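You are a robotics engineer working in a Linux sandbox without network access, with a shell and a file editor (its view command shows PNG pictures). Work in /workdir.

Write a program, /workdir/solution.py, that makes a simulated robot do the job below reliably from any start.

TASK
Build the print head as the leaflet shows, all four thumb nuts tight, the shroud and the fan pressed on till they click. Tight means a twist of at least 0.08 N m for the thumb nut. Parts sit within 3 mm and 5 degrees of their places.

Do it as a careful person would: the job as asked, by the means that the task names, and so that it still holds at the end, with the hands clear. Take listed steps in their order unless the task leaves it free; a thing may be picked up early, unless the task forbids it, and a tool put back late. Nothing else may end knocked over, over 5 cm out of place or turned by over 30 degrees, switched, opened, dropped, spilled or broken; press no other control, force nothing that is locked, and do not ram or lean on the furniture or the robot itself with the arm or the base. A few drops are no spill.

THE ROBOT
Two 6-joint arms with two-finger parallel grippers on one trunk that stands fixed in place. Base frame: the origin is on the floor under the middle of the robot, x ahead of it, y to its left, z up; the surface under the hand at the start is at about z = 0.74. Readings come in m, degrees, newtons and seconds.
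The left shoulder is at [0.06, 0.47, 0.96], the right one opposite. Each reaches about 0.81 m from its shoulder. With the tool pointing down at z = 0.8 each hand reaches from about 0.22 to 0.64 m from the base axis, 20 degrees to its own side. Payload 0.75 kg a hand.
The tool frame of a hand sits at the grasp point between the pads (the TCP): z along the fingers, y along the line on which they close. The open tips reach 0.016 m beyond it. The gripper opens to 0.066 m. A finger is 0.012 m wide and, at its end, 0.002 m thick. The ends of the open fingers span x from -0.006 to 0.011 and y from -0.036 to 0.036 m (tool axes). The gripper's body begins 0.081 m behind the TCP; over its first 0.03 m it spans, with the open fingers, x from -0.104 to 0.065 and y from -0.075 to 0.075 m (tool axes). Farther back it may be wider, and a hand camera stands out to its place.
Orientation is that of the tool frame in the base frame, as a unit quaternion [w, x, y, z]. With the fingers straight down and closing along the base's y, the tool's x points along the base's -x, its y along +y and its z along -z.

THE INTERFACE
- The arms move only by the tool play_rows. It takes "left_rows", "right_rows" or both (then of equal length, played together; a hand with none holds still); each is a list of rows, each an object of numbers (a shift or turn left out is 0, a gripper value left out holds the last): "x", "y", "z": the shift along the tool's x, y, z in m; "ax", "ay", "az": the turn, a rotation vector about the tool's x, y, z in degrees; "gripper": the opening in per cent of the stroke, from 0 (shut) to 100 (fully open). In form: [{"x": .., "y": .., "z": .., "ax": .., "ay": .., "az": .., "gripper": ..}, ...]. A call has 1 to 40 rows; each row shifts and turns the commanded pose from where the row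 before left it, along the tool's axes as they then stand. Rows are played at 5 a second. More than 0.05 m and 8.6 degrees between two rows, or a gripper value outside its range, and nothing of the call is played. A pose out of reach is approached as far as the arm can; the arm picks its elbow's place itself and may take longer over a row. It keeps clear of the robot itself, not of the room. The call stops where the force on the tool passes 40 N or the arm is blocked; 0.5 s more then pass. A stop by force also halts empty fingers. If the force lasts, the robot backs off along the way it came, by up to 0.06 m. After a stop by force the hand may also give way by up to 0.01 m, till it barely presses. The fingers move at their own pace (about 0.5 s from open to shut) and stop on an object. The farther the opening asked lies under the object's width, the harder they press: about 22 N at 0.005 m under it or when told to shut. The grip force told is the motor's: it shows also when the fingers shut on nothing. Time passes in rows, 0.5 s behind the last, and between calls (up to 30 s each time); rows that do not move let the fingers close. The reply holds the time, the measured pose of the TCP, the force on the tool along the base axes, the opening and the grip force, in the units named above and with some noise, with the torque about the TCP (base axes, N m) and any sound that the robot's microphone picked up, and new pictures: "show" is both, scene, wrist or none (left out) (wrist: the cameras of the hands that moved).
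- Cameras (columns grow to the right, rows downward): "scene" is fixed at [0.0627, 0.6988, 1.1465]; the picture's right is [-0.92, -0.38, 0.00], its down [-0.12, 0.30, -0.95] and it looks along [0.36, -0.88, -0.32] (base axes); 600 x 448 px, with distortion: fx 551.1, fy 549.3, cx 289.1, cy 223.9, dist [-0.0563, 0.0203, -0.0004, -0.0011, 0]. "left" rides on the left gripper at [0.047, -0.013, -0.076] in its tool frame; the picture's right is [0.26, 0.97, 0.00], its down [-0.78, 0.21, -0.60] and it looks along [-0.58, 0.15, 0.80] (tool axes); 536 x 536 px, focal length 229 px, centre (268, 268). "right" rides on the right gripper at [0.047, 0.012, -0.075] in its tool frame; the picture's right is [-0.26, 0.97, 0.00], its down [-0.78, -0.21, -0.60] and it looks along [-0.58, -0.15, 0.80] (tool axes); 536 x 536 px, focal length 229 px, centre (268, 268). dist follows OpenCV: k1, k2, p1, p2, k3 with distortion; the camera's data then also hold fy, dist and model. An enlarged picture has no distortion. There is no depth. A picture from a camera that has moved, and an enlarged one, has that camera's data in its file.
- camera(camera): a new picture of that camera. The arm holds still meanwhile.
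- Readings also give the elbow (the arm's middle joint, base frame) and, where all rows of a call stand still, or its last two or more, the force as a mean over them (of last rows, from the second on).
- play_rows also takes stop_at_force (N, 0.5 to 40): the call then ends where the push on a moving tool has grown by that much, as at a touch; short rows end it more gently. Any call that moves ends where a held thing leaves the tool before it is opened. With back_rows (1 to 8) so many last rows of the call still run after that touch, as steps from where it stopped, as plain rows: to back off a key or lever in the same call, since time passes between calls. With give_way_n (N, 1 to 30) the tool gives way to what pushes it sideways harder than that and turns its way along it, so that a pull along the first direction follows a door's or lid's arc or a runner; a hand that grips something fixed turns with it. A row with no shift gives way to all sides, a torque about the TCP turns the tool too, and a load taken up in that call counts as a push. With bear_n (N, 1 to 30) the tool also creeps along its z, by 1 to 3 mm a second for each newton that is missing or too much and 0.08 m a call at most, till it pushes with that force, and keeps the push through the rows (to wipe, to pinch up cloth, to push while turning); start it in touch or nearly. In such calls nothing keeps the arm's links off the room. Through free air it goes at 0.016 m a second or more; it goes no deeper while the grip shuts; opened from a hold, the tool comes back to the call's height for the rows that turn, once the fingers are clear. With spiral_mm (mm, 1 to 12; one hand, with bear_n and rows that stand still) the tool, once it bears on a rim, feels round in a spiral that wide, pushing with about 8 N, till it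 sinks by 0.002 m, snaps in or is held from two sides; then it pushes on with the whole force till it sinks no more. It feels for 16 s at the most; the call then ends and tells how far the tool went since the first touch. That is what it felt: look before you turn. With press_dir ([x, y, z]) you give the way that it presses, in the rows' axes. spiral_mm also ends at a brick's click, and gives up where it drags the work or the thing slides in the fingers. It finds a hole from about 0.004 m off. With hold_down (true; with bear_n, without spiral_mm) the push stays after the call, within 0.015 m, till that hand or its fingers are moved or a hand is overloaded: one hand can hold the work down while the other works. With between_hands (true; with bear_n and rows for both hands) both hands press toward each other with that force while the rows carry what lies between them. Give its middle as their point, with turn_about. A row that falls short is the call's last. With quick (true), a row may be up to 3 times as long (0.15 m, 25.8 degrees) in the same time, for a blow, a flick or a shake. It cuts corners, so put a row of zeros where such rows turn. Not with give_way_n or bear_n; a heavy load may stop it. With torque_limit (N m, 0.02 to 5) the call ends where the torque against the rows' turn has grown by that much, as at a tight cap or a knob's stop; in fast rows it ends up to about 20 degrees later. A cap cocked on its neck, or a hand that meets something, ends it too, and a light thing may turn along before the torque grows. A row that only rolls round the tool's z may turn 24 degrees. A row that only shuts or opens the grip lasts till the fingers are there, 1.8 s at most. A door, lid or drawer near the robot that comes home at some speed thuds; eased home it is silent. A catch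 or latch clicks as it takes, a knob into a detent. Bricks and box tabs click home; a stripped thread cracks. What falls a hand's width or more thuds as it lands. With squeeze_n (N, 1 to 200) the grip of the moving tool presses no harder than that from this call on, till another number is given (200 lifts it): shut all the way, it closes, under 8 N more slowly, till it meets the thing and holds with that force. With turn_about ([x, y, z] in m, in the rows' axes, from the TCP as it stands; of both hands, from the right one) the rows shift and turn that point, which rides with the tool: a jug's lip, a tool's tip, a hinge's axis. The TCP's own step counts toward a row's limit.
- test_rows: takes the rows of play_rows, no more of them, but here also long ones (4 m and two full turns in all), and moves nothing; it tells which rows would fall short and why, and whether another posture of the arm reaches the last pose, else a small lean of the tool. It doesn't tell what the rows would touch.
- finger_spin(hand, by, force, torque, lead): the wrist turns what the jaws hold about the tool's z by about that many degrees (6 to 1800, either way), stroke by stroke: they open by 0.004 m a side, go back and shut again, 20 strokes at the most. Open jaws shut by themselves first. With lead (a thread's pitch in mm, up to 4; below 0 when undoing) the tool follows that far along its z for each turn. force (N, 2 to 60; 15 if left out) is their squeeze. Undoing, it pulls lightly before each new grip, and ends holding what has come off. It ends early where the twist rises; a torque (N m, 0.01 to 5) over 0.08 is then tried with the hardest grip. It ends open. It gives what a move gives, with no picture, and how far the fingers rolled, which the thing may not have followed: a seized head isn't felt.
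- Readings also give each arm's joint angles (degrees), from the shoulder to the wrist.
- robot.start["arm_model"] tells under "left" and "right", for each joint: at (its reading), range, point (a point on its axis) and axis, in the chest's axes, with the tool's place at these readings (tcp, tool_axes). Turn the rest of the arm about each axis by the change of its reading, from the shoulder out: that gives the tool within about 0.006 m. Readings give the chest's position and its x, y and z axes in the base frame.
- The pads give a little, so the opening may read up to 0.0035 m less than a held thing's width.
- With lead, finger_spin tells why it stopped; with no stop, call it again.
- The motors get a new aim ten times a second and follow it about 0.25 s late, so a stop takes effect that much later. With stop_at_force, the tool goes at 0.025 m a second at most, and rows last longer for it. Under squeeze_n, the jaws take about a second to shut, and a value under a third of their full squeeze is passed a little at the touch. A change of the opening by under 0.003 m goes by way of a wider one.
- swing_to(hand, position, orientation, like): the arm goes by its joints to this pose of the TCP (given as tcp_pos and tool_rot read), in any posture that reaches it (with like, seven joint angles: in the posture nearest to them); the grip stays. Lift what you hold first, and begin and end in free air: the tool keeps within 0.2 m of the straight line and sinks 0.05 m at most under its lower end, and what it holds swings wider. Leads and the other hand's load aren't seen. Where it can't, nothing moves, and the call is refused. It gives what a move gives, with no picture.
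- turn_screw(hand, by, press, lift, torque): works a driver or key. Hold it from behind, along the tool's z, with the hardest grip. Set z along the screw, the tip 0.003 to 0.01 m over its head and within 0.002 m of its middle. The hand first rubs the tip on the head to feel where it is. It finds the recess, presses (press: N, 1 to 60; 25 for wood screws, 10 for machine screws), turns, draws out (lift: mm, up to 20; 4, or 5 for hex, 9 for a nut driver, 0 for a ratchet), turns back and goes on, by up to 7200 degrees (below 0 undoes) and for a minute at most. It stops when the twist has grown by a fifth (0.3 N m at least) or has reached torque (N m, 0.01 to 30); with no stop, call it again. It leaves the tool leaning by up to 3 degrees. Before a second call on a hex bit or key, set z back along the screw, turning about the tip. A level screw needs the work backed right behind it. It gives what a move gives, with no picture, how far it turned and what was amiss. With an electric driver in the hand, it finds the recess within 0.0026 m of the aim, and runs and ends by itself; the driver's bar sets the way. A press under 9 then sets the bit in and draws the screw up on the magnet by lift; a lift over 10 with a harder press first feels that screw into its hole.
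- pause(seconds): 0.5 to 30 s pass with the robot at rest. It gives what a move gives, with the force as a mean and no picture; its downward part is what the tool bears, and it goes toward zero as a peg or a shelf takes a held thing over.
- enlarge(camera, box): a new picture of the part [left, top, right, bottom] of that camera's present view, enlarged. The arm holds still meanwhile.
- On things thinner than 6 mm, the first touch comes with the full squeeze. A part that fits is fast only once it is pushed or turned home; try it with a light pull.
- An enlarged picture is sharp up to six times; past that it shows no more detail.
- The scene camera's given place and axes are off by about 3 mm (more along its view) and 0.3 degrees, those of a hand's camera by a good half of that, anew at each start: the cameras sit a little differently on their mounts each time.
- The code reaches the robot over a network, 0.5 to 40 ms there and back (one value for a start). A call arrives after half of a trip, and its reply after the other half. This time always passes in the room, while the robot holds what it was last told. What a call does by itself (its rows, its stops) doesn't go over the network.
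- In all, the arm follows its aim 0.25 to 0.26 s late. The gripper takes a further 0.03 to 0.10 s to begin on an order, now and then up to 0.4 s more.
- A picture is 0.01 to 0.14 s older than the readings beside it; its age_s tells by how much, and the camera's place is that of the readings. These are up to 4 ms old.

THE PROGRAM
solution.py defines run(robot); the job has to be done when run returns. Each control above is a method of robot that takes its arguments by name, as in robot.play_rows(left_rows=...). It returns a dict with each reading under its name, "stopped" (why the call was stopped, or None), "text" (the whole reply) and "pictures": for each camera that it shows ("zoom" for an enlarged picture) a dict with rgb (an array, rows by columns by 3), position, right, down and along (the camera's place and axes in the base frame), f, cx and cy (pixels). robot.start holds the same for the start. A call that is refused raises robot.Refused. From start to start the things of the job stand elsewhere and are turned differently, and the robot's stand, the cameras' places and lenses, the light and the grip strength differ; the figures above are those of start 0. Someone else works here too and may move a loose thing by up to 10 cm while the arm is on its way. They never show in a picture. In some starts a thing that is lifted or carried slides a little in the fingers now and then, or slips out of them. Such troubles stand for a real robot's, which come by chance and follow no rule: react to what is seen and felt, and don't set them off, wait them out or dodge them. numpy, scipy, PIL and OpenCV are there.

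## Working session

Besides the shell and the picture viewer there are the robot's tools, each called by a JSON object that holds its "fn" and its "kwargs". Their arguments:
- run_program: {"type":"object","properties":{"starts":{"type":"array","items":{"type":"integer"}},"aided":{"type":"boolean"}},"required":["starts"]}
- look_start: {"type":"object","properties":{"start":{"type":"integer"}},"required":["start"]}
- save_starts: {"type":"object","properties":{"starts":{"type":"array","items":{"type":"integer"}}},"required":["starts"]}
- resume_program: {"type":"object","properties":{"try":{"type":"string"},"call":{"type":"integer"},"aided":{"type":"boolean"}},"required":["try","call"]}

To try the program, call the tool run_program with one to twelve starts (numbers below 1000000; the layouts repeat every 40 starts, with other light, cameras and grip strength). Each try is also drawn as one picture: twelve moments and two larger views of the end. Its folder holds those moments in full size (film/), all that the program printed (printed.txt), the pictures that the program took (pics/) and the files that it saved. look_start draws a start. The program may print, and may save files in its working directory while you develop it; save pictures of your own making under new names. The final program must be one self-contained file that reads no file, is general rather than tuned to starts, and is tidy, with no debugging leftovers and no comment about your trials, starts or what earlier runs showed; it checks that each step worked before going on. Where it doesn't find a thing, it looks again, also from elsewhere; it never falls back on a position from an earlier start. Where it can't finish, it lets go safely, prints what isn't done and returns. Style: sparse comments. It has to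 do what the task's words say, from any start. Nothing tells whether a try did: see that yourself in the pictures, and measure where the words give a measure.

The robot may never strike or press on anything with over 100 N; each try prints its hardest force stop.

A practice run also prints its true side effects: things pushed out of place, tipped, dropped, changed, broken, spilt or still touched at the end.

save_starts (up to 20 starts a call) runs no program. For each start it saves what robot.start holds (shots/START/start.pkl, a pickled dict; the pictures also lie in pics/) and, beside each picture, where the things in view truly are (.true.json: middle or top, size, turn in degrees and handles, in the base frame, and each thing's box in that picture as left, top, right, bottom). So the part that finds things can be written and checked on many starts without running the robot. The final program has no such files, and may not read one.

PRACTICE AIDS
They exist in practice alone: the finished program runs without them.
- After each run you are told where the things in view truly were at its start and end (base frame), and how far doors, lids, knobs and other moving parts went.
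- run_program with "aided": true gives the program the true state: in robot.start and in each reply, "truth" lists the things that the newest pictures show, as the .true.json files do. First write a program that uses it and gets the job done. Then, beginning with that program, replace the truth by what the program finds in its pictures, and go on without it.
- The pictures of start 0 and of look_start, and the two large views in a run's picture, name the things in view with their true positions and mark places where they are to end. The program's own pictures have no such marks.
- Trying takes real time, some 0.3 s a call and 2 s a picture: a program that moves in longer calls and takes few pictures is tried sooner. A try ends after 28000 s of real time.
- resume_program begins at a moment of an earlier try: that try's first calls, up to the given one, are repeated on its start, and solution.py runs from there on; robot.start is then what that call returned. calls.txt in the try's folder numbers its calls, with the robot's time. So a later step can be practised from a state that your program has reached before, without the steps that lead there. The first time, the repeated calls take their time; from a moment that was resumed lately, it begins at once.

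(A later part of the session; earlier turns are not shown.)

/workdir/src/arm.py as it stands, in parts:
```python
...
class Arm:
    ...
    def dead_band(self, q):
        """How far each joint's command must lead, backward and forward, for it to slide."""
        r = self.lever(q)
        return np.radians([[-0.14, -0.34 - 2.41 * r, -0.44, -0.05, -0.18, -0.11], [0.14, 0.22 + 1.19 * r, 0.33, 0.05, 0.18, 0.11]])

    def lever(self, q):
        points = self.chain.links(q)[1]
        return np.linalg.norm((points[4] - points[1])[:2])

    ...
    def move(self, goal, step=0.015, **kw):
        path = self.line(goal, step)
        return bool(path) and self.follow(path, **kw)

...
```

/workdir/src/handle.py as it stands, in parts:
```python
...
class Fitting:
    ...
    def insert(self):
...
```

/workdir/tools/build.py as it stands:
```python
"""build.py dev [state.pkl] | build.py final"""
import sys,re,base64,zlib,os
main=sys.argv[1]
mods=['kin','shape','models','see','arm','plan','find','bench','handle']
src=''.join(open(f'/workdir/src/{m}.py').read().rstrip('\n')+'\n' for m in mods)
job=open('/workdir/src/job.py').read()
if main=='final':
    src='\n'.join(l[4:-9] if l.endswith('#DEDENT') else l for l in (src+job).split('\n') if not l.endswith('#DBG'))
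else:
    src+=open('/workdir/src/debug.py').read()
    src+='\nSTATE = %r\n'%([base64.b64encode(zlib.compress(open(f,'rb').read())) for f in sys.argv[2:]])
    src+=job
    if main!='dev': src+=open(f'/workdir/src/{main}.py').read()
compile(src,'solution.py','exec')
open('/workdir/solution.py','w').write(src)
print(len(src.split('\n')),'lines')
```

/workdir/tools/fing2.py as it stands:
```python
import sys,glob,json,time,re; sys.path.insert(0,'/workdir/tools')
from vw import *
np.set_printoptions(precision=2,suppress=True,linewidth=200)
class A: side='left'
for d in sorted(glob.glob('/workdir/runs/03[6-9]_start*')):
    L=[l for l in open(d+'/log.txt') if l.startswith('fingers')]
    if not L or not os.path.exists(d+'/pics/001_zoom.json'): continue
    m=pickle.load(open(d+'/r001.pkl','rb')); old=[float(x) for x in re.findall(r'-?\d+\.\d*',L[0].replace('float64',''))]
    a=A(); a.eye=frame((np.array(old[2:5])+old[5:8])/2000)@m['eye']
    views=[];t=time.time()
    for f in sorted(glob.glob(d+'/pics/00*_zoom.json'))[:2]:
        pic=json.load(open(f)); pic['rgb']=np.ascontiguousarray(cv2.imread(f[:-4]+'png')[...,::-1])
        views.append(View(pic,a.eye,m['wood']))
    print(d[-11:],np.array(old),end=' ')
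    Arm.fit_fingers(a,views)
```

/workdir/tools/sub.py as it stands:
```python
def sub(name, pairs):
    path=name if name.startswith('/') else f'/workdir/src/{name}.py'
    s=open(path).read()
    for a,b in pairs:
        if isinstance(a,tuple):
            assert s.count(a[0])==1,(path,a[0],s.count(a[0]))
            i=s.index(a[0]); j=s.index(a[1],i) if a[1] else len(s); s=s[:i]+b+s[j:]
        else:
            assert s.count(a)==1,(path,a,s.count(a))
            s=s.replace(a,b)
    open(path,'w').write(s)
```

```bash
cd /workdir; cat src/debug.py; sed -i "s/^    Arm.fit_fingers(a,views)/    e0=a.eye.copy(); Arm.fit_fingers(a,views); print((e0@inv(a.eye))[:3,3]*1000, '%.1f'%(time.time()-t))/" tools/fing2.py; python3 tools/fing2.py 2>&1 | sed 's/np.float64//g' | tail -50
```

```text
import pickle, time, base64, zlib
np.set_printoptions(precision=2, suppress=True, linewidth=200)
NAMES = {'carriage plate': 'plate', 'round spacer': 'round', 'hex spacer': 'hex', 'carriage wheel': 'wheel', 'thumb nut': 'nut',
         'hot end mount': 'mount', 'hot end': 'hotend', 'fan shroud': 'shroud', 'hot end fan': 'fan'}
MM = np.r_[[1000] * 3, [57.3] * 3]


_log = open('log.txt', 'w', buffering=1)
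_print = print


def print(*a, **k):
    _print(*a, **k, file=_log)


class Spy:
    def __init__(self, robot):
        self.robot, self.start, self.Refused, self.calls, self.last = robot, robot.start, robot.Refused, 0, robot.start
        self.truth, self.said = robot.start.get('truth', []), set()

    def __getattr__(self, name):
        def call(**kw):
            r = getattr(self.robot, name)(**kw)
            self.calls += 1
            self.last = r
            dbg.clock = r.get('clock', dbg.clock)
            if r.get('truth'):
                self.truth = r['truth']
            if r.get('heard'):
                print('  HEARD', self.calls, r['heard'])
            return r
        return call


class Debug:
    def __init__(self):
        self.n, self.fits, self.clock, self.notes, self.robot, self.t0 = 0, [], 0, [], None, time.time()

    def fit(self, view, part, body, good, T):
        idx, _ = view.edges(body.shape, body.T, body.blockers, 600)
        if len(idx):
            self.fits.append((view.project(apply(body.T, body.shape.pts[idx]))[0], good))
        if body.count >= 16:
            self.notes.append('%s%s %.2f/%d s%.0f %s' % ('' if good else '!', part.kind, body.score, body.count, getattr(body, 'surprise', 0),
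                                                      (gap(body.T, T)[:3] * 1000).round(1).tolist()))

    def cand(self, kind, body):
        self.cands.append((body.score, '%s %.2f/%d c%.2f s%.0f' % (kind, body.score, body.count, body.colour, getattr(body, 'surprise', 0)), kind))
        best = {}
        for c in sorted(self.cands):
            best[c[2]] = c[1]
        self.notes = list(best.values())

    def spot(self, at, kinds):
        self.cands = []
        print('   spot pic ', (at[:2] * 1000).round(), kinds)

    def grip(self, view, part, body, arm):
        idx, _ = view.edges(body.shape, body.T, body.blockers, 600)
        self.fits.append((view.project(apply(body.T, body.shape.pts[idx]))[0], 2))
        print('    grip %.2f/%d s%.0f' % (body.score, body.count, getattr(body, 'surprise', 0)), body.T[:3, 3] * 1000, 'moved', gap(body.T, part.grip) * MM, 'w', arm.width)

    def view(self, view, arm):
        self.n += 1
        cv2.imwrite('r%03d.jpg' % self.n, view.rgb[..., ::-1], [cv2.IMWRITE_JPEG_QUALITY, 95, cv2.IMWRITE_JPEG_SAMPLING_FACTOR, cv2.IMWRITE_JPEG_SAMPLING_FACTOR_444])
        pickle.dump(dict(f=view.f, c=view.c, T=view.T, eye=arm.eye, width=arm.width, side=arm.side, wood=view.wood, fits=self.fits,
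                         held=arm.held and (arm.held.kind, arm.held.grip), truth=self.robot.truth, q=arm.q), open('r%03d.pkl' % self.n, 'wb'))
        print('   pic %d (call %d, %.0f s)' % (self.n, self.robot.calls, self.clock), '; '.join(self.notes[:5]), '+%d/%d' % (sum(n[0] != '!' for n in self.notes[5:]), len(self.notes[5:])))
        self.fits, self.notes = [], []

    def move(self, arm, before, path, aims, still, push):
        pass

    def true(self, kind, near):
        ts = [t for t in self.robot.truth if NAMES.get(t['name']) == kind]
        if ts:
            t = min(ts, key=lambda t: np.linalg.norm(np.array(t['centre'][:2]) - near[:2]))
            print('    TRUE', kind, t['centre'], 'yaw', t.get('yaw'), 'tilt', t.get('tilt'), t.get('foot_top_z'), 'mine', (near * 1000).round(1))

    def nut(self, work, before):
        at = work.place[:3, 3]
        print('    nut turns %.2f plate turned %.1f' % (work.turns, np.degrees(gap(work.bench.plate.T, before)[5])),
              [(t['name'][:3], t['centre'], t['yaw'], t['tilt']) for t in self.robot.truth
               if t['name'] == 'carriage plate' or t['name'] == 'thumb nut' and np.linalg.norm(np.array(t['centre'][:2]) - at[:2]) < 0.025])

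    def restore(self, robot):
        benches = [loads(zlib.decompress(base64.b64decode(s))) for s in STATE]
        bench = min(benches, key=lambda b: sum(np.abs(a.q - a.chain.read(robot.start, a.side)).sum() for a in b.arms))
        bench.__dict__.setdefault('doubts', [])
        for p in bench.parts:
            p.__dict__.setdefault('missed', [])
            p.__dict__.setdefault('score', 0.7)
        self.n = 1000
        for arm in bench.arms:
            arm.robot, arm.aim = robot, None
            arm.__dict__.setdefault('snaps', 0), arm.__dict__.setdefault('pops', 0)
            arm.take(robot.start)
        return bench

    def save(self, bench, tag):
        robots = [a.robot for a in bench.arms]
        for a in bench.arms:
            a.robot = None
        try:
            open('state_%04d_%s.pkl' % (self.robot.calls, tag), 'wb').write(dumps(bench))
        finally:
            for a, r in zip(bench.arms, robots):
                a.robot = r


def dumps(obj):
    import io
    class P(pickle.Pickler):
        def persistent_id(self, o):
            if isinstance(o, type) and globals().get(o.__name__) is o and o.__module__ == Debug.__module__:
                return ('class', o.__name__)
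            for k, s in SHAPES.items():
                if o is s:
                    return ('shape', k)
            if isinstance(o, dict) and 'pictures' in o and 'arm_model' not in o and o['pictures']:
                o['pictures'] = {}
    f = io.BytesIO()
    P(f).dump(obj)
    return f.getvalue()


def loads(data):
    import io
    class U(pickle.Unpickler):
        def persistent_load(self, p):
            return globals()[p[1]] if p[0] == 'class' else SHAPES[p[1]]
    return U(io.BytesIO(data)).load()


dbg = Debug()
036_start19 [ 0.87  0.89  2.    1.4  -1.9   2.    1.4  -1.9 ] [ 1.99  1.42 -1.94] 0.2
036_start40 [ 0.86  0.93  0.3  -1.4  -0.3   0.2  -1.4  -0.2 ] [ 0.25 -1.4  -0.25] 0.2
036_start42 [ 0.74  0.81 -4.8   0.5   2.2  -4.9   0.6   2.3 ] [-4.85  0.58  2.23] 0.2
036_start43 [ 0.73  0.79 -1.7   1.4   0.9  -1.7   1.4   1.  ] [-1.69  1.44  0.94] 0.2
036_start44 [0.89 0.94 1.3  1.   2.6  1.2  1.   2.6 ] [1.25 1.02 2.59] 0.2
036_start45 [ 0.84  0.9  -1.9  -1.4   2.6  -1.9  -1.4   2.6 ] [-1.9  -1.39  2.6 ] 0.2
036_start46 [ 0.87  0.84 -1.5   1.2   1.9  -1.5   1.2   1.9 ] [-1.5   1.22  1.9 ] 0.2
036_start47 [ 0.8   0.78 -0.2  -1.   -4.   -0.2  -1.   -4.  ] [-0.19 -0.96 -3.98] 0.2
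036_start50 [0.88 0.89 0.9  0.7  0.1  0.9  0.7  0.  ] [0.9  0.71 0.04] 0.2
036_start51 [ 0.73  0.82  1.4   0.2  -0.8   1.5   0.2  -0.6 ] [ 1.47  0.23 -0.7 ] 0.2
036_start56 [0.67 0.79 0.9  0.5  1.7  0.9  0.5  1.7 ] [0.89 0.53 1.6 ] 0.2
/036_start8 [ 0.87  0.94  0.3  -0.8   1.7   0.3  -0.8   1.6 ] [ 0.3  -0.78  1.64] 0.2
037_start41 [ 0.84  0.89 -1.   -0.1   2.8  -1.   -0.1   2.8 ] [-1.   -0.09  2.8 ] 0.2
037_start43 [ 0.73  0.79 -1.7   1.4   0.9  -1.8   1.4   1.  ] [-1.74  1.44  0.95] 0.2
037_start48 [ 0.91  0.96 -1.3  -0.5  -0.9  -1.3  -0.5  -0.9 ] [-1.3  -0.49 -0.91] 0.2
037_start49 [ 0.88  0.89  1.3  -0.1  -2.9   1.3  -0.   -2.8 ] [ 1.3  -0.03 -2.87] 0.2
037_start52 [ 0.84  0.89 -1.1   0.6  -1.6  -1.1   0.6  -1.5 ] [-1.08  0.63 -1.57] 0.2
037_start53 [ 0.92  0.91 -1.1  -1.9   0.3  -1.1  -1.9   0.3 ] [-1.1 -1.9  0.3] 0.2
037_start54 [ 0.82  0.91  2.3  -0.5  -1.8   2.3  -0.5  -1.8 ] [ 2.3  -0.48 -1.85] 0.2
037_start55 [ 0.72  0.7  -1.    0.5   1.1  -1.    0.4   1.1 ] [-0.99  0.49  1.15] 0.2
037_start56 [0.67 0.79 0.9  0.5  1.6  0.9  0.5  1.7 ] [0.9  0.53 1.56] 0.2
037_start57 [ 0.83  0.95 -0.6   1.9  -0.2  -0.6   1.9  -0.2 ] [-0.6   1.91 -0.2 ] 0.2
037_start58 [ 0.81  0.92 -0.5   0.5  -0.5  -0.5   0.5  -0.6 ] [-0.48  0.53 -0.58] 0.2
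/037_start8 [ 0.87  0.96  0.3  -0.8   1.7   0.3  -0.8   1.6 ] [ 0.3  -0.78  1.65] 0.2
038_start20 [ 0.89  0.9   3.2   0.6  -2.8   3.2   0.6  -3.  ] [ 3.2   0.61 -2.91] 0.2
038_start21 [ 0.89  0.89 -1.3   1.4   3.7  -1.3   1.4   3.7 ] [-1.31  1.43  3.71] 0.2
038_start22 [ 0.93  0.96  0.7   0.9  -1.6   0.7   0.9  -1.6 ] [ 0.7  0.9 -1.6] 0.2
038_start23 [ 0.94  0.91 -3.9  -0.4   2.3  -3.9  -0.4   2.3 ] [-3.9  -0.38  2.29] 0.2
038_start24 [ 0.9   0.96 -2.2   1.4   1.2  -2.2   1.4   1.1 ] [-2.2   1.42  1.13] 0.2
038_start25 [ 0.82  0.88  1.1  -0.3   1.4   1.1  -0.3   1.4 ] [ 1.1 -0.3  1.4] 0.2
038_start26 [ 0.85  0.87 -0.4   0.8   0.7  -0.4   0.8   0.6 ] [-0.4   0.82  0.65] 0.2
038_start27 [ 0.88  0.86  0.3  -1.6  -0.6   0.2  -1.6  -0.7 ] [ 0.25 -1.57 -0.7 ] 0.2
038_start28 [ 0.74  0.8   1.6   0.4  -0.1   1.6   0.4  -0.  ] [ 1.6   0.43 -0.17] 0.2
038_start29 [ 0.85  0.89 -1.5   1.5   1.7  -1.5   1.5   1.7 ] [-1.49  1.53  1.7 ] 0.2
038_start83 [ 0.88  0.85 -0.1  -0.1  -2.4  -0.2  -0.1  -2.3 ] [-0.15 -0.08 -2.37] 0.2
038_start98 [ 0.64  0.72 -2.1  -0.3   0.6  -2.1  -0.3   0.7 ] [-2.11 -0.3   0.5 ] 0.2
039_start63 [ 0.91  0.89  0.9   1.1  -4.3   0.9   1.1  -4.3 ] [ 0.91  1.13 -4.33] 0.2
039_start64 [ 0.88  0.97 -0.6  -2.8   1.6  -0.6  -2.8   1.6 ] [-0.6  -2.79  1.6 ] 0.2
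039_start65 [ 0.84  0.88 -0.1  -0.5   2.1  -0.1  -0.4   2.2 ] [-0.1  -0.44  2.15] 0.2
039_start67 [ 0.84  0.84 -2.2  -0.3   1.4  -2.2  -0.3   1.4 ] [-2.2  -0.27  1.33] 0.2
039_start68 [ 0.91  0.95  1.4  -1.3  -4.6   1.4  -1.3  -4.6 ] [ 1.4  -1.29 -4.61] 0.2
039_start85 [ 0.78  0.83 -0.3  -1.3  -3.3  -0.3  -1.3  -3.3 ] [-0.3  -1.27 -3.27] 0.2
039_start86 [ 0.5   0.47 -0.3   0.4  -5.4  -0.6   0.6  -4.9 ] [-3.89  4.08  3.45] 0.2
039_start87 [ 0.87  0.89  2.3   1.8  -0.8   2.3   1.8  -0.9 ] [ 2.3   1.82 -0.89] 0.2
039_start89 [ 0.9   0.91 -1.5   0.7   1.9  -1.5   0.7   1.9 ] [-1.5   0.72  1.88] 0.2
039_start90 [ 0.8   0.85  1.5  -2.   -1.2   1.5  -2.   -1.1 ] [ 1.51 -1.98 -1.19] 0.2
039_start94 [ 0.83  0.93 -2.2  -0.8  -0.7  -2.2  -0.8  -0.7 ] [-2.2  -0.79 -0.69] 0.2
039_start95 [ 0.81  0.88 -0.5  -3.3   1.5  -0.5  -3.3   1.5 ] [-0.5  -3.29  1.5 ] 0.2
```

```bash
cd /workdir; grep -n -B14 -A3 'pull' runs/039_start89/log.txt | cut -c1-220 | head -120
```

```text
578-    settle [  0.98   2.45 -22.24   0.23  -0.58   0.15]
579-    settle [ 0.03  0.76 -1.5   0.39 -0.39 -0.25]
580-   pic 201 (call 498, 553 s) plate 0.68/400 s1 [-0.1, 0.1, -0.2] +0/0
581-    settle [ 0.    0.77 -2.2   0.43 -0.34 -0.25]
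582-    settle [ 0.28  0.76 -1.14  0.03  0.03 -0.4 ]
583-    settle [ 1.03 -1.14  0.54 -0.3  -0.2   0.18]
584-    settle [-0.21  0.1   1.41  0.14  0.16 -0.33]
585-   pic 202 (call 504, 559 s) plate 0.69/400 s1 [0.1, 0.3, -0.3] +0/0
586-    grip 0.84/57 s0 [ 2.65  0.18 21.63] moved [ 0.02 -0.01 -0.08 -0.01 -0.15 -0.  ] w 0.0182
587-   pic 203 (call 505, 559 s) plate 0.64/143 s1 [0.1, -0.0, 0.2] +0/0
588-    off [ 1.55 -0.91  7.31 -0.31 -0.33 -0.  ] press 3.8 [-2.7  2.   6.4]
589-    across 1.01
590-    settle [-0.    0.   11.   -0.01  0.    0.  ]
591-    settle [-1.66  1.25 -1.09  0.3   0.44 -0.06]
592:    pull 0.7048503911983024 False
593-    grip 0.85/57 s1 [ 2.08  0.2  21.63] moved [-0.57  0.02  0.   -0.06 -2.14 -0.  ] w 0.0182
594-   pic 204 (call 509, 560 s) plate 0.56/168 s19 [0.5, -1.0, -1.2] +0/0
595-    settle [-2.35  0.78 -9.33 -1.26 -0.5   0.14]
--
682-    settle [ 0.95 -0.2   1.42  0.36 -0.55 -0.2 ]
683-   pic 225 (call 621, 713 s) plate 0.58/400 s2 [-0.2, -0.4, 0.4] +0/0
684-    settle [ 0.77 -0.57  1.19  0.33 -0.58 -0.22]
685-    settle [ 0.84 -0.89  2.18  0.31 -0.66  0.14]
686-    settle [ 0.43  0.16  2.61  0.32 -0.42  0.12]
687-    settle [ 0.45  0.57 -1.43 -0.09  0.24  0.11]
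688-    settle [ 0.    0.1  -1.41  0.03  0.44 -0.1 ]
689-   pic 226 (call 628, 720 s) plate 0.60/400 s0 [0.1, 0.1, 0.1] +0/0
690-    grip 0.83/59 s0 [-0.81 -0.02 16.5 ] moved [ 0.03 -0.   -0.03 -0.05  0.02  0.02] w 0.0181
691-   pic 227 (call 629, 720 s) plate 0.74/61 s1 [0.2, 0.1, 0.1] +0/0
692-    off [ 2.24 -0.96  7.43 -0.04 -0.33  0.15] press 4.3 [-9.7  4.9  6.3]
693-    across 1.38
694-    settle [-0. -0. 11.  0. -0.  0.]
695-    settle [-1.08  1.1  -1.21  0.18  0.25  0.02]
696:    pull 0.5947030169885914 False
697-    grip 0.82/59 s0 [-1.13 -0.02 16.47] moved [-0.32 -0.   -0.04 -0.01 -0.51 -0.02] w 0.0181
698-   pic 228 (call 633, 721 s) plate 0.70/81 s8 [1.0, -0.1, -0.8] +0/0
699-    settle [-2.24  1.76 -9.26 -0.03  0.18 -0.05]
--
708-   pic 229 (call 642, 730 s) plate 0.62/400 s11 [-0.9, 0.6, 0.2] +0/0
709-    settle [-2.59  1.   -3.78 -0.03  0.3  -0.06]
710-    settle [ 0.94 -0.54  1.52 -0.03 -0.33  0.03]
711-    settle [ 0.72 -1.01  2.25 -0.03 -0.34 -0.27]
712-    settle [ 0.38 -0.57  1.14  0.1  -0.05  0.07]
713-    settle [-0.08 -0.19 -0.05  0.18  0.09  0.08]
714-   pic 230 (call 649, 737 s) plate 0.64/400 s3 [-0.1, 0.6, 0.6] +0/0
715-    grip 0.79/61 s0 [-1.05  0.01 16.47] moved [ 0.08  0.03  0.   -0.1   0.22 -0.  ] w 0.0181
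716-   pic 231 (call 650, 737 s) plate 0.79/59 s2 [0.2, 0.3, -0.0] +0/0
717-    off [ 2.46 -1.33  7.8  -0.38 -0.87 -0.58] press 4.9 [-6.5  2.2  7.2]
718-    across 1.47
719-    settle [-0.   -0.01 11.    0.   -0.    0.  ]
720-    settle [-1.14  1.   -2.02  0.2   0.25 -0.01]
721-    settle [ 0.95 -0.25  1.31 -0.07 -0.16  0.01]
722:    pull 0.6534743385580689 False
723-    grip 0.80/61 s0 [-1.06  0.03 16.48] moved [-0.01  0.02  0.01 -0.11 -0.02  0.01] w 0.0181
724-   pic 232 (call 655, 739 s) plate 0.80/77 s1 [-0.2, -0.0, -0.2] +0/0
725-    settle [-1.69  1.05 -6.61  0.39  0.58  0.65]
--
808-    settle [ 0.31  0.79 -0.69  0.4   0.01 -0.01]
809-    settle [ 0.71  0.57 -0.28  0.33 -0.06  0.01]
810-    settle [ 0.43 -0.6   0.67  0.06 -0.06  0.04]
811-    settle [ 0.43 -0.48  0.82  0.04 -0.06 -0.29]
812-    settle [ 1.14  0.67  1.21  0.05 -0.04 -0.02]
813-    settle [-0.38  0.37  1.34  0.    0.34  0.02]
814-   pic 254 (call 769, 894 s) plate 0.73/400 s0 [-0.1, -0.1, 0.1] +0/0
815-    grip 0.83/57 s0 [ 0.19  0.02 19.08] moved [-0.03  0.02 -0.05  0.02 -0.45 -0.04] w 0.0179
816-   pic 255 (call 770, 894 s) plate 0.86/39 s0 [0.1, 0.0, -0.0] +0/0
817-    off [ 3.02 -1.41  6.85 -0.18 -0.48 -0.06] press 4.5 [-3.   2.9  7.1]
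818-    across 2.50
819-    settle [-0.   -0.   10.99  0.    0.   -0.  ]
820-    settle [-2.27  1.36 -2.14  0.4   0.57 -0.03]
821-    settle [ 1.67 -1.21  0.21 -0.17 -0.42 -0.11]
822:    pull 0.7366972480840366 False
823-    grip 0.83/57 s0 [ 0.18 -0.03 19.05] moved [-0.01 -0.05 -0.02 -0.03 -0.15  0.02] w 0.0179
824-   pic 256 (call 775, 897 s) plate 0.87/56 s1 [-0.0, -0.0, 0.3] +0/0
825-    settle [-1.29  0.22 -6.52 -0.16 -0.01 -0.08]
```

```bash
cd /workdir; cat tools/fake.py | head -60; cat tools/nutstart2.py
```

```text
# kinematic stand-in to catch plain bugs and planning failures: no pictures of use
import sys,os,pickle,json,time,numpy as np,builtins
s=int(sys.argv[1]); os.makedirs(f'/tmp/fk{s}',exist_ok=True); os.chdir(f'/tmp/fk{s}')
g={'__name__':'sol'}; exec(compile(open('/workdir/solution.py').read(),'/workdir/solution.py','exec'),g)
st=pickle.load(open(f'/workdir/shots/{s%20}/start.pkl','rb')); rng=np.random.default_rng(s)
th={}
for c in ['scene','left','right']:
    for t in json.load(open(f'/workdir/shots/{s%20}/pics/000_{c}.true.json'))['things']: th[tuple(t['centre'])]=t
st['truth']=list(th.values())
from scipy.spatial.transform import Rotation
W=[.018]; stats={'pick':0,'tilt':[], 'room':[]}
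class R:
    start=st
    class Refused(Exception): pass
    def __init__(s):
        s.c={h:g['Chain'](st,h) for h in('left','right')}; s.q={h:s.c[h].read(st,h) for h in s.c}; s.w={h:.066 for h in s.c}; s.t=0
    def rep(s):
        r={'stopped':None,'text':'','pictures':{},'clock':s.t}
        for h in s.c:
            T,p,_=s.c[h].links(s.q[h]); x,y,z,w=Rotation.from_matrix(T[:3,:3]).as_quat()
            r.update({h+'_tcp_pos':T[:3,3],h+'_tool_rot':[w,x,y,z],h+'_elbow':p[2],h+'_joint angles':np.insert(np.degrees(s.q[h]),2,0),h+'_grip_width':s.w[h],h+'_force':[0,0,0],h+'_ft_torque':[0,0,0]})
        return r
    def play_rows(s,**kw):
        for h in s.c:
            assert len(kw.get(h+'_rows',[]))<=40
            for row in kw.get(h+'_rows',[]):
                v=np.array([row.get(k,0) for k in('x','y','z','ax','ay','az')]); assert np.linalg.norm(v[:3])<=.05 and (np.linalg.norm(v[3:])<=8.6 or not v[:5].any() and abs(v[5])<=24),v
                s.q[h]=s.c[h].ik(s.c[h].fk(s.q[h])@g['frame'](v[:3],g['rot'](np.radians(v[3:]))),s.q[h]); s.t+=.2
                lim=s.c[h].limits
                if (s.q[h]<lim[:,0]-.02).any() or (s.q[h]>lim[:,1]+.02).any(): print('LIMIT',h,np.degrees(s.q[h]).round(),[f.name for f in __import__('traceback').extract_stack()][2:-3])
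                if 'gripper' in row: s.w[h]=row['gripper']*.00066 or W[0]
        s.t+=.5
        r=s.rep(); r['stopped']='twist' if 'torque_limit' in kw else None
        return r
    def camera(s,camera): r=s.rep(); r['pictures']={camera:st['pictures'][camera]}; return r
    def enlarge(s,camera,box): r=s.rep(); r['pictures']={'zoom':st['pictures'][camera]}; return r
G=type('G',(),g)
g['Arm'].dead_band=lambda s,q:np.zeros((2,6))
g['Arm'].lean=lambda s,f,then=():s.play([{}]+list(then))
g['Arm'].bear=lambda s,f:None
g['Bench'].fit_grip=lambda *a:True
g['Bench'].sight=lambda *a:True
g['Debug'].view=lambda *a:None
g['Debug'].save=lambda *a:None
g['Fitting'].rests=lambda s,h=0:True
g['Fitting'].home=lambda s:(s.press((8,)),True)[1]
def fp(s):
    s.show(s.up); P=g['frame'](s.place[:3,3]); s.bench.plate.put(P@g['turned'](-np.radians(rng.exponential(2)))@g['inv'](P)@s.bench.plate.T,.001,.01)
g['Nut'].follow_plate=fp
g['press_shroud']=lambda b:None
g['Fitting'].off=lambda s:(0,0)
g['Fitting'].comes_along=lambda s:True
def synth(b):
    pool=pickle.load(open('/workdir/view/allp.pkl','rb')); hulls=[]; x0=rng.uniform(.2,.29)
    for kind,n in g['KIT'].items():
        X=np.array([p[2:] for p in pool if p[1]==(kind if kind!='fan' else 'nut')])
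        for _ in range(n):
            while True:
                xy=X[rng.integers(len(X))]+rng.normal(0,.04,2)
                p=b.plate if kind=='plate' else g['Part'](kind,b.filt) if 0 else None
import glob,re,pickle,numpy as np
np.set_printoptions(precision=2,suppress=True,linewidth=200)
rows=[]
for f in sorted(glob.glob('/workdir/runs/03[5-9]_start*/log.txt')+glob.glob('/workdir/runs/04*_start*/log.txt')):
    L=open(f).read().split('\n')
    for i,l in enumerate(L):
        if l.startswith('    off') and L[i-1].startswith('   pic'):
            n=int(L[i-1].split()[1]); m=pickle.load(open(f[:-7]+'r%03d.pkl'%n,'rb'))
            if not m['held'] or m['held'][0]!='nut': continue
            v=np.array([float(x) for x in re.findall(r'-?\d+\.?\d*',l)])
            H=m['T']@np.linalg.inv(m['eye']); N=H@m['held'][1]
            ray=N[:3,3]+[0,0,.008]-m['T'][:3,3]; ray/=np.linalg.norm(ray)
            u=np.cross(ray,[0,0,1]); u/=np.linalg.norm(u); w=np.cross(u,ray)
            e=v[:3]+np.cross(np.radians(v[3:6]),[0,0,8])-[0,0,4.8]
            nxt=[x.strip()[:28] for x in L[i+1:i+9] if 'pull' in x or 'nut turns' in x]
            rows.append((e@u,e@w,e@ray,np.radians(v[3:6])@u*57.3,np.radians(v[3:6])@np.cross([0,0,1],u)*57.3,f.split('/')[-2],m['side'],i,nxt))
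a=np.array([r[:5] for r in rows]); print(len(a)); print(np.percentile(a,[0,2,5,25,50,75,95,98,100],axis=0).round(2))
med=np.median(a,0)
for r in sorted(rows,key=lambda r:-np.hypot(r[0]-med[0],r[1]-med[1]))[:22]: print(np.round(r[:5],2),*r[5:])
```

```bash
cd /workdir; sed -i 's/03\[5-9\]_start/039_start/' tools/nutstart2.py; python3 tools/nutstart2.py; grep '== pick nut' runs/039_start89/log.txt; grep 'TRUE plate' runs/039_start89/log.txt | tail -3; sed -n 568,580p runs/039_start89/log.txt | cut -c1-200; head -c 1500 runs/039_start89/calls.txt; grep -n -E '^ *(49[89]|50[0-5])\b' runs/039_start89/calls.txt | cut -c1-400
```

```text
46
[[-0.34 -4.32 -4.02 -1.05 -0.49]
 [-0.31 -2.11 -3.92 -1.03 -0.44]
 [-0.29 -1.31 -3.65 -0.99 -0.38]
 [-0.13  0.14 -1.24 -0.55 -0.16]
 [ 0.07  0.51 -0.92 -0.22 -0.07]
 [ 0.13  0.66 -0.38  0.57  0.09]
 [ 0.55  0.83  0.03  0.88  0.34]
 [ 2.52  0.92  0.08  1.32  0.42]
 [ 5.5   0.94  0.33  5.21  0.99]]
[ 5.5  -4.32 -4.02  5.21  0.99] 039_start90 right 789 ['pull 0.779543975987817 False']
[ 2.19 -1.45 -3.71 -0.44 -0.49] 039_start67 right 757 ['pull 0.68639463660519 False']
[ 0.6  -1.86 -3.32 -0.49 -0.13] 039_start89 left 816 ['pull 0.7366972480840366 Fals']
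[ 0.1  -0.89 -3.91 -0.94 -0.12] 039_start89 left 716 ['pull 0.6534743385580689 Fals']
[ 0.29 -0.76 -3.46 -0.3  -0.13] 039_start89 left 691 ['pull 0.5947030169885914 Fals']
[ 0.34 -0.43 -3.   -0.45  0.02] 039_start89 left 587 ['pull 0.7048503911983024 Fals']
[-0.07  0.02 -1.31 -0.77  0.02] 039_start67 left 547 ['nut turns 0.90 plate turned ', 'nut turns 1.82 plate turned ']
[ 0.12  0.01 -0.97 -0.56  0.2 ] 039_start94 left 728 ['nut turns 0.91 plate turned ', 'nut turns 1.81 plate turned ']
[ 0.09  0.01 -0.94 -0.8   0.36] 039_start85 left 755 ['nut turns 0.91 plate turned ', 'nut turns 1.84 plate turned ']
[ 0.23  0.05 -1.22 -0.62  0.21] 039_start87 left 695 ['nut turns 0.91 plate turned ', 'nut turns 1.84 plate turned ']
[-0.02  0.05 -1.47 -0.46 -0.28] 039_start65 right 652 ['nut turns 0.82 plate turned ']
[-0.34  0.69 -0.3  -0.28 -0.36] 039_start63 right 714 ['nut turns 0.91 plate turned ', 'nut turns 1.83 plate turned ']
[ 0.16  0.94 -0.66  0.05 -0.03] 039_start94 left 446 ['nut turns 0.90 plate turned ', 'nut turns 1.83 plate turned ']
[-0.29  0.7  -0.59  0.48 -0.1 ] 039_start68 right 527 ['nut turns 0.91 plate turned ', 'nut turns 1.84 plate turned ']
[ 0.13  0.92 -0.52  0.89 -0.17] 039_start64 left 466 ['nut turns 0.89 plate turned ', 'nut turns 1.82 plate turned ']
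[-0.26  0.3   0.04  0.46  0.13] 039_start85 right 581 ['nut turns 0.90 plate turned ', 'nut turns 1.83 plate turned ']
[ 0.17  0.13 -1.41 -0.44 -0.17] 039_start65 left 728 ['nut turns 0.91 plate turned ', 'nut turns 1.81 plate turned ']
[-0.3   0.54 -1.17  0.34 -0.1 ] 039_start89 left 734 ['nut turns 0.91 plate turned ']
[-0.08  0.17 -0.45  0.57 -0.15] 039_start87 right 537 ['nut turns 0.91 plate turned ', 'nut turns 1.84 plate turned ']
[ 0.41  0.37 -0.63 -0.46 -0.03] 039_start90 right 810 ['nut turns 0.91 plate turned ', 'nut turns 1.84 plate turned ']
[-0.21  0.73 -1.24 -1.01 -0.39] 039_start65 right 811 ['nut turns 0.91 plate turned ', 'nut turns 1.84 plate turned ']
[-0.28  0.5  -0.81 -0.52 -0.25] 039_start63 right 507 ['nut turns 0.91 plate turned ', 'nut turns 1.84 plate turned ']
== pick nut [311.73  86.49] left tilt 0 0 width 0.019399999999999997 clock 404
== pick nut [352.96  36.12] left tilt 0 0 width 0.019399999999999997 clock 533
== pick nut [ 348.98 -169.21] right tilt 0 0 width 0.019399999999999997 clock 662
== pick nut [328.16  15.06] left tilt 0 0 width 0.019399999999999997 clock 682
== pick nut [ 518.74 -123.95] right tilt 10 0 width 0.019399999999999997 clock 843
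== pick nut [279.56  76.51] left tilt 0 0 width 0.019399999999999997 clock 862
    TRUE plate [0.454, 0.178, 0.76] yaw 154.0 tilt 0 [0.74, 0.78] mine [455.3 179.8 740. ]
    TRUE plate [0.454, 0.178, 0.76] yaw 154.0 tilt 0 [0.74, 0.78] mine [455.2 179.9 740. ]
    TRUE plate [0.454, 0.178, 0.76] yaw 154.0 tilt 0 [0.74, 0.78] mine [454.7 179.9 740. ]
    settle [ 0.29 -1.45  0.08 -0.53 -0.13  0.  ]
    settle [ 0.16 -1.5   0.16 -0.52 -0.14 -0.01]
    settle [-0.34 -0.91  2.24 -0.08  0.14  0.09]
    settle [-0.91  1.26 -0.8   0.41  0.07  0.12]
    settle [-1.56  1.57 -2.66  0.54  0.15  0.09]
    TRUE nut [0.353, 0.036, 0.746] yaw 119.0 tilt 0 [0.741, 0.751] mine [352.7  36.5 740. ]
    closed 0.0182 [-1.7   0.92 -3.12  0.4   0.1  -0.14]
   pic 199 (call 495, 552 s) plate 0.70/400 s1 [0.1, 0.6, 0.5] +0/0
    grip 0.84/57 s1 [ 2.63  0.19 21.71] moved [ 0.41  0.18 -0.92 -0.08 -0.75 -0.05] w 0.0182
   pic 200 (call 496, 552 s) plate 0.68/163 s5 [0.1, -0.2, 0.2] +0/0
    settle [  0.98   2.45 -22.24   0.23  -0.58   0.15]
    settle [ 0.03  0.76 -1.5   0.39 -0.39 -0.25]
   pic 201 (call 498, 553 s) plate 0.68/400 s1 [-0.1, 0.1, -0.2] +0/0
1 0.1 s enlarge
2 2.4 s play_rows
3 4.1 s play_rows
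4 4.1 s enlarge
5 4.2 s camera
6 4.4 s enlarge
7 4.6 s enlarge
8 4.9 s enlarge
9 5.0 s enlarge
10 5.1 s enlarge
11 5.2 s enlarge
12 5.2 s enlarge
13 5.3 s enlarge
14 5.3 s enlarge
15 5.4 s enlarge
16 5.5 s enlarge
17 5.5 s enlarge
18 5.6 s enlarge
19 5.7 s enlarge
20 5.8 s enlarge
21 5.8 s enlarge
22 5.9 s enlarge
23 6.0 s enlarge
24 6.0 s enlarge
25 6.1 s enlarge
26 6.1 s enlarge
27 6.2 s enlarge
28 6.3 s enlarge
29 6.4 s enlarge
30 6.5 s enlarge
31 6.5 s enlarge
32 6.6 s enlarge
33 6.7 s enlarge
34 6.8 s enlarge
35 8.5 s play_rows
36 8.5 s camera
37 8.8 s enlarge
38 9.1 s enlarge
39 9.1 s enlarge
40 9.2 s enlarge
41 9.3 s enlarge
42 9.3 s enlarge
43 9.4 s enlarge
44 9.5 s enlarge
45 9.6 s enlarge
46 9.7 s enlarge
47 9.7 s enlarge
48 11.3 s play_rows
49 11.3 s camera
50 11.5 s enlarge
51 11.8 s enlarge
52 11.9 s enlarge
53 11.9 s enlarge
54 12.0 s enlarge
55 12.0 s enlarge
56 17.1 s play_rows
57 17.1 s camera
58 17.3 s enlarge
59 17.4 s enlarge
60 17.5 s enlarge
61 17.5 s enlarge
62 24.0 s play_rows
63 24.0 s camera
64 24.2 s enlarge
65 24.3 s enlarge
66 24.3 s enlarge
67 24.4 s enlarge
68 24.6 s enlarge
69 29.6 s play_rows
70 31.7 s play_rows
71 31.7 s enlarge
72 31.8 s camera
73 32.1 s enlarge
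74 32.2 s enlarge
75 32.2 s enlarge
76 32.3 s enlarge
77 32.3 s enlarge
78 32.4 s enlarge
79 32.4 s enlarge
80 32.5 s enlarge
81 32.5 s enlarge
82 34.3 s play_rows
83 34.3 s camera
84 34.6 s enlarge
85 36.1 s play_rows
86 36.1 s cam498:498 553.0 s camera
499:499 554.1 s play_rows
500:500 555.2 s play_rows
501:501 556.4 s play_rows
502:502 557.9 s play_rows
503:503 558.6 s play_rows
504:504 558.6 s camera
505:505 558.7 s enlarge
```

```bash
cd /workdir; (for s in 3 12 101 102; do timeout 200 python3 tools/fake.py $s 2>&1 | tail -2; tail -2 /tmp/fk$s/log.txt; done)
```

```text
3 22 [('nut', 10), ('shroud', -10)] 1 1 ['END clock 826 calls 621 real 21']
The print head is built.
END clock 826 calls 621 real 21
12 18 [('wheel', 20), ('shroud', 10)] 2 1 ['END clock 732 calls 558 real 17']
The print head is built.
END clock 732 calls 558 real 17
101 22 [('hex', 10), ('hex', -20), ('hex', 10), ('wheel', 10), ('wheel', 10), ('hotend', 48), ('fan', 30)] 3 1 ['END clock 802 calls 616 real 24']
The print head is built.
END clock 802 calls 616 real 24
102 24 [('plate', 38), ('wheel', 20), ('wheel', 30), ('nut', 20), ('shroud', -30)] 1 0 ['END clock 843 calls 655 real 19']
The print head is built.
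END clock 843 calls 655 real 19
```

```bash
cd /workdir; python3 - <<'EOF'
import sys; sys.path.insert(0,'/workdir/tools')
from sub import sub
sub('debug',[("    def move(self, arm, before, path, aims, still, push):\n        pass",
"""    def move(self, arm, before, path, aims, still, push):
        import sys
        names, f = [], sys._getframe(2)
        while f and len(names) < 4:
            names.append(f.f_code.co_name)
            f = f.f_back
        with open('moves.bin', 'ab') as out:
            pickle.dump(dict(call=self.robot.calls, side=arm.side, q0=before[0], t0=before[1], aim0=before[2], path=np.array(path), aims=np.array(aims), still=still,
                             q1=arm.q, t1=arm.torques, aim1=arm.aim, held=arm.held and arm.held.kind, names=names, band=arm.dead_band(arm.q), lever=arm.lever(arm.q)), out)""")])
EOF
python3 tools/build.py dev; timeout 200 python3 tools/fake.py 3 | tail -2; ls -la /tmp/fk3/moves.bin
```

```text
2293 lines
3 22 [('nut', 10), ('shroud', -10)] 1 1 ['END clock 826 calls 621 real 22']
-rw-r--r-- 1 agent agent 407868 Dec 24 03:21 /tmp/fk3/moves.bin
```

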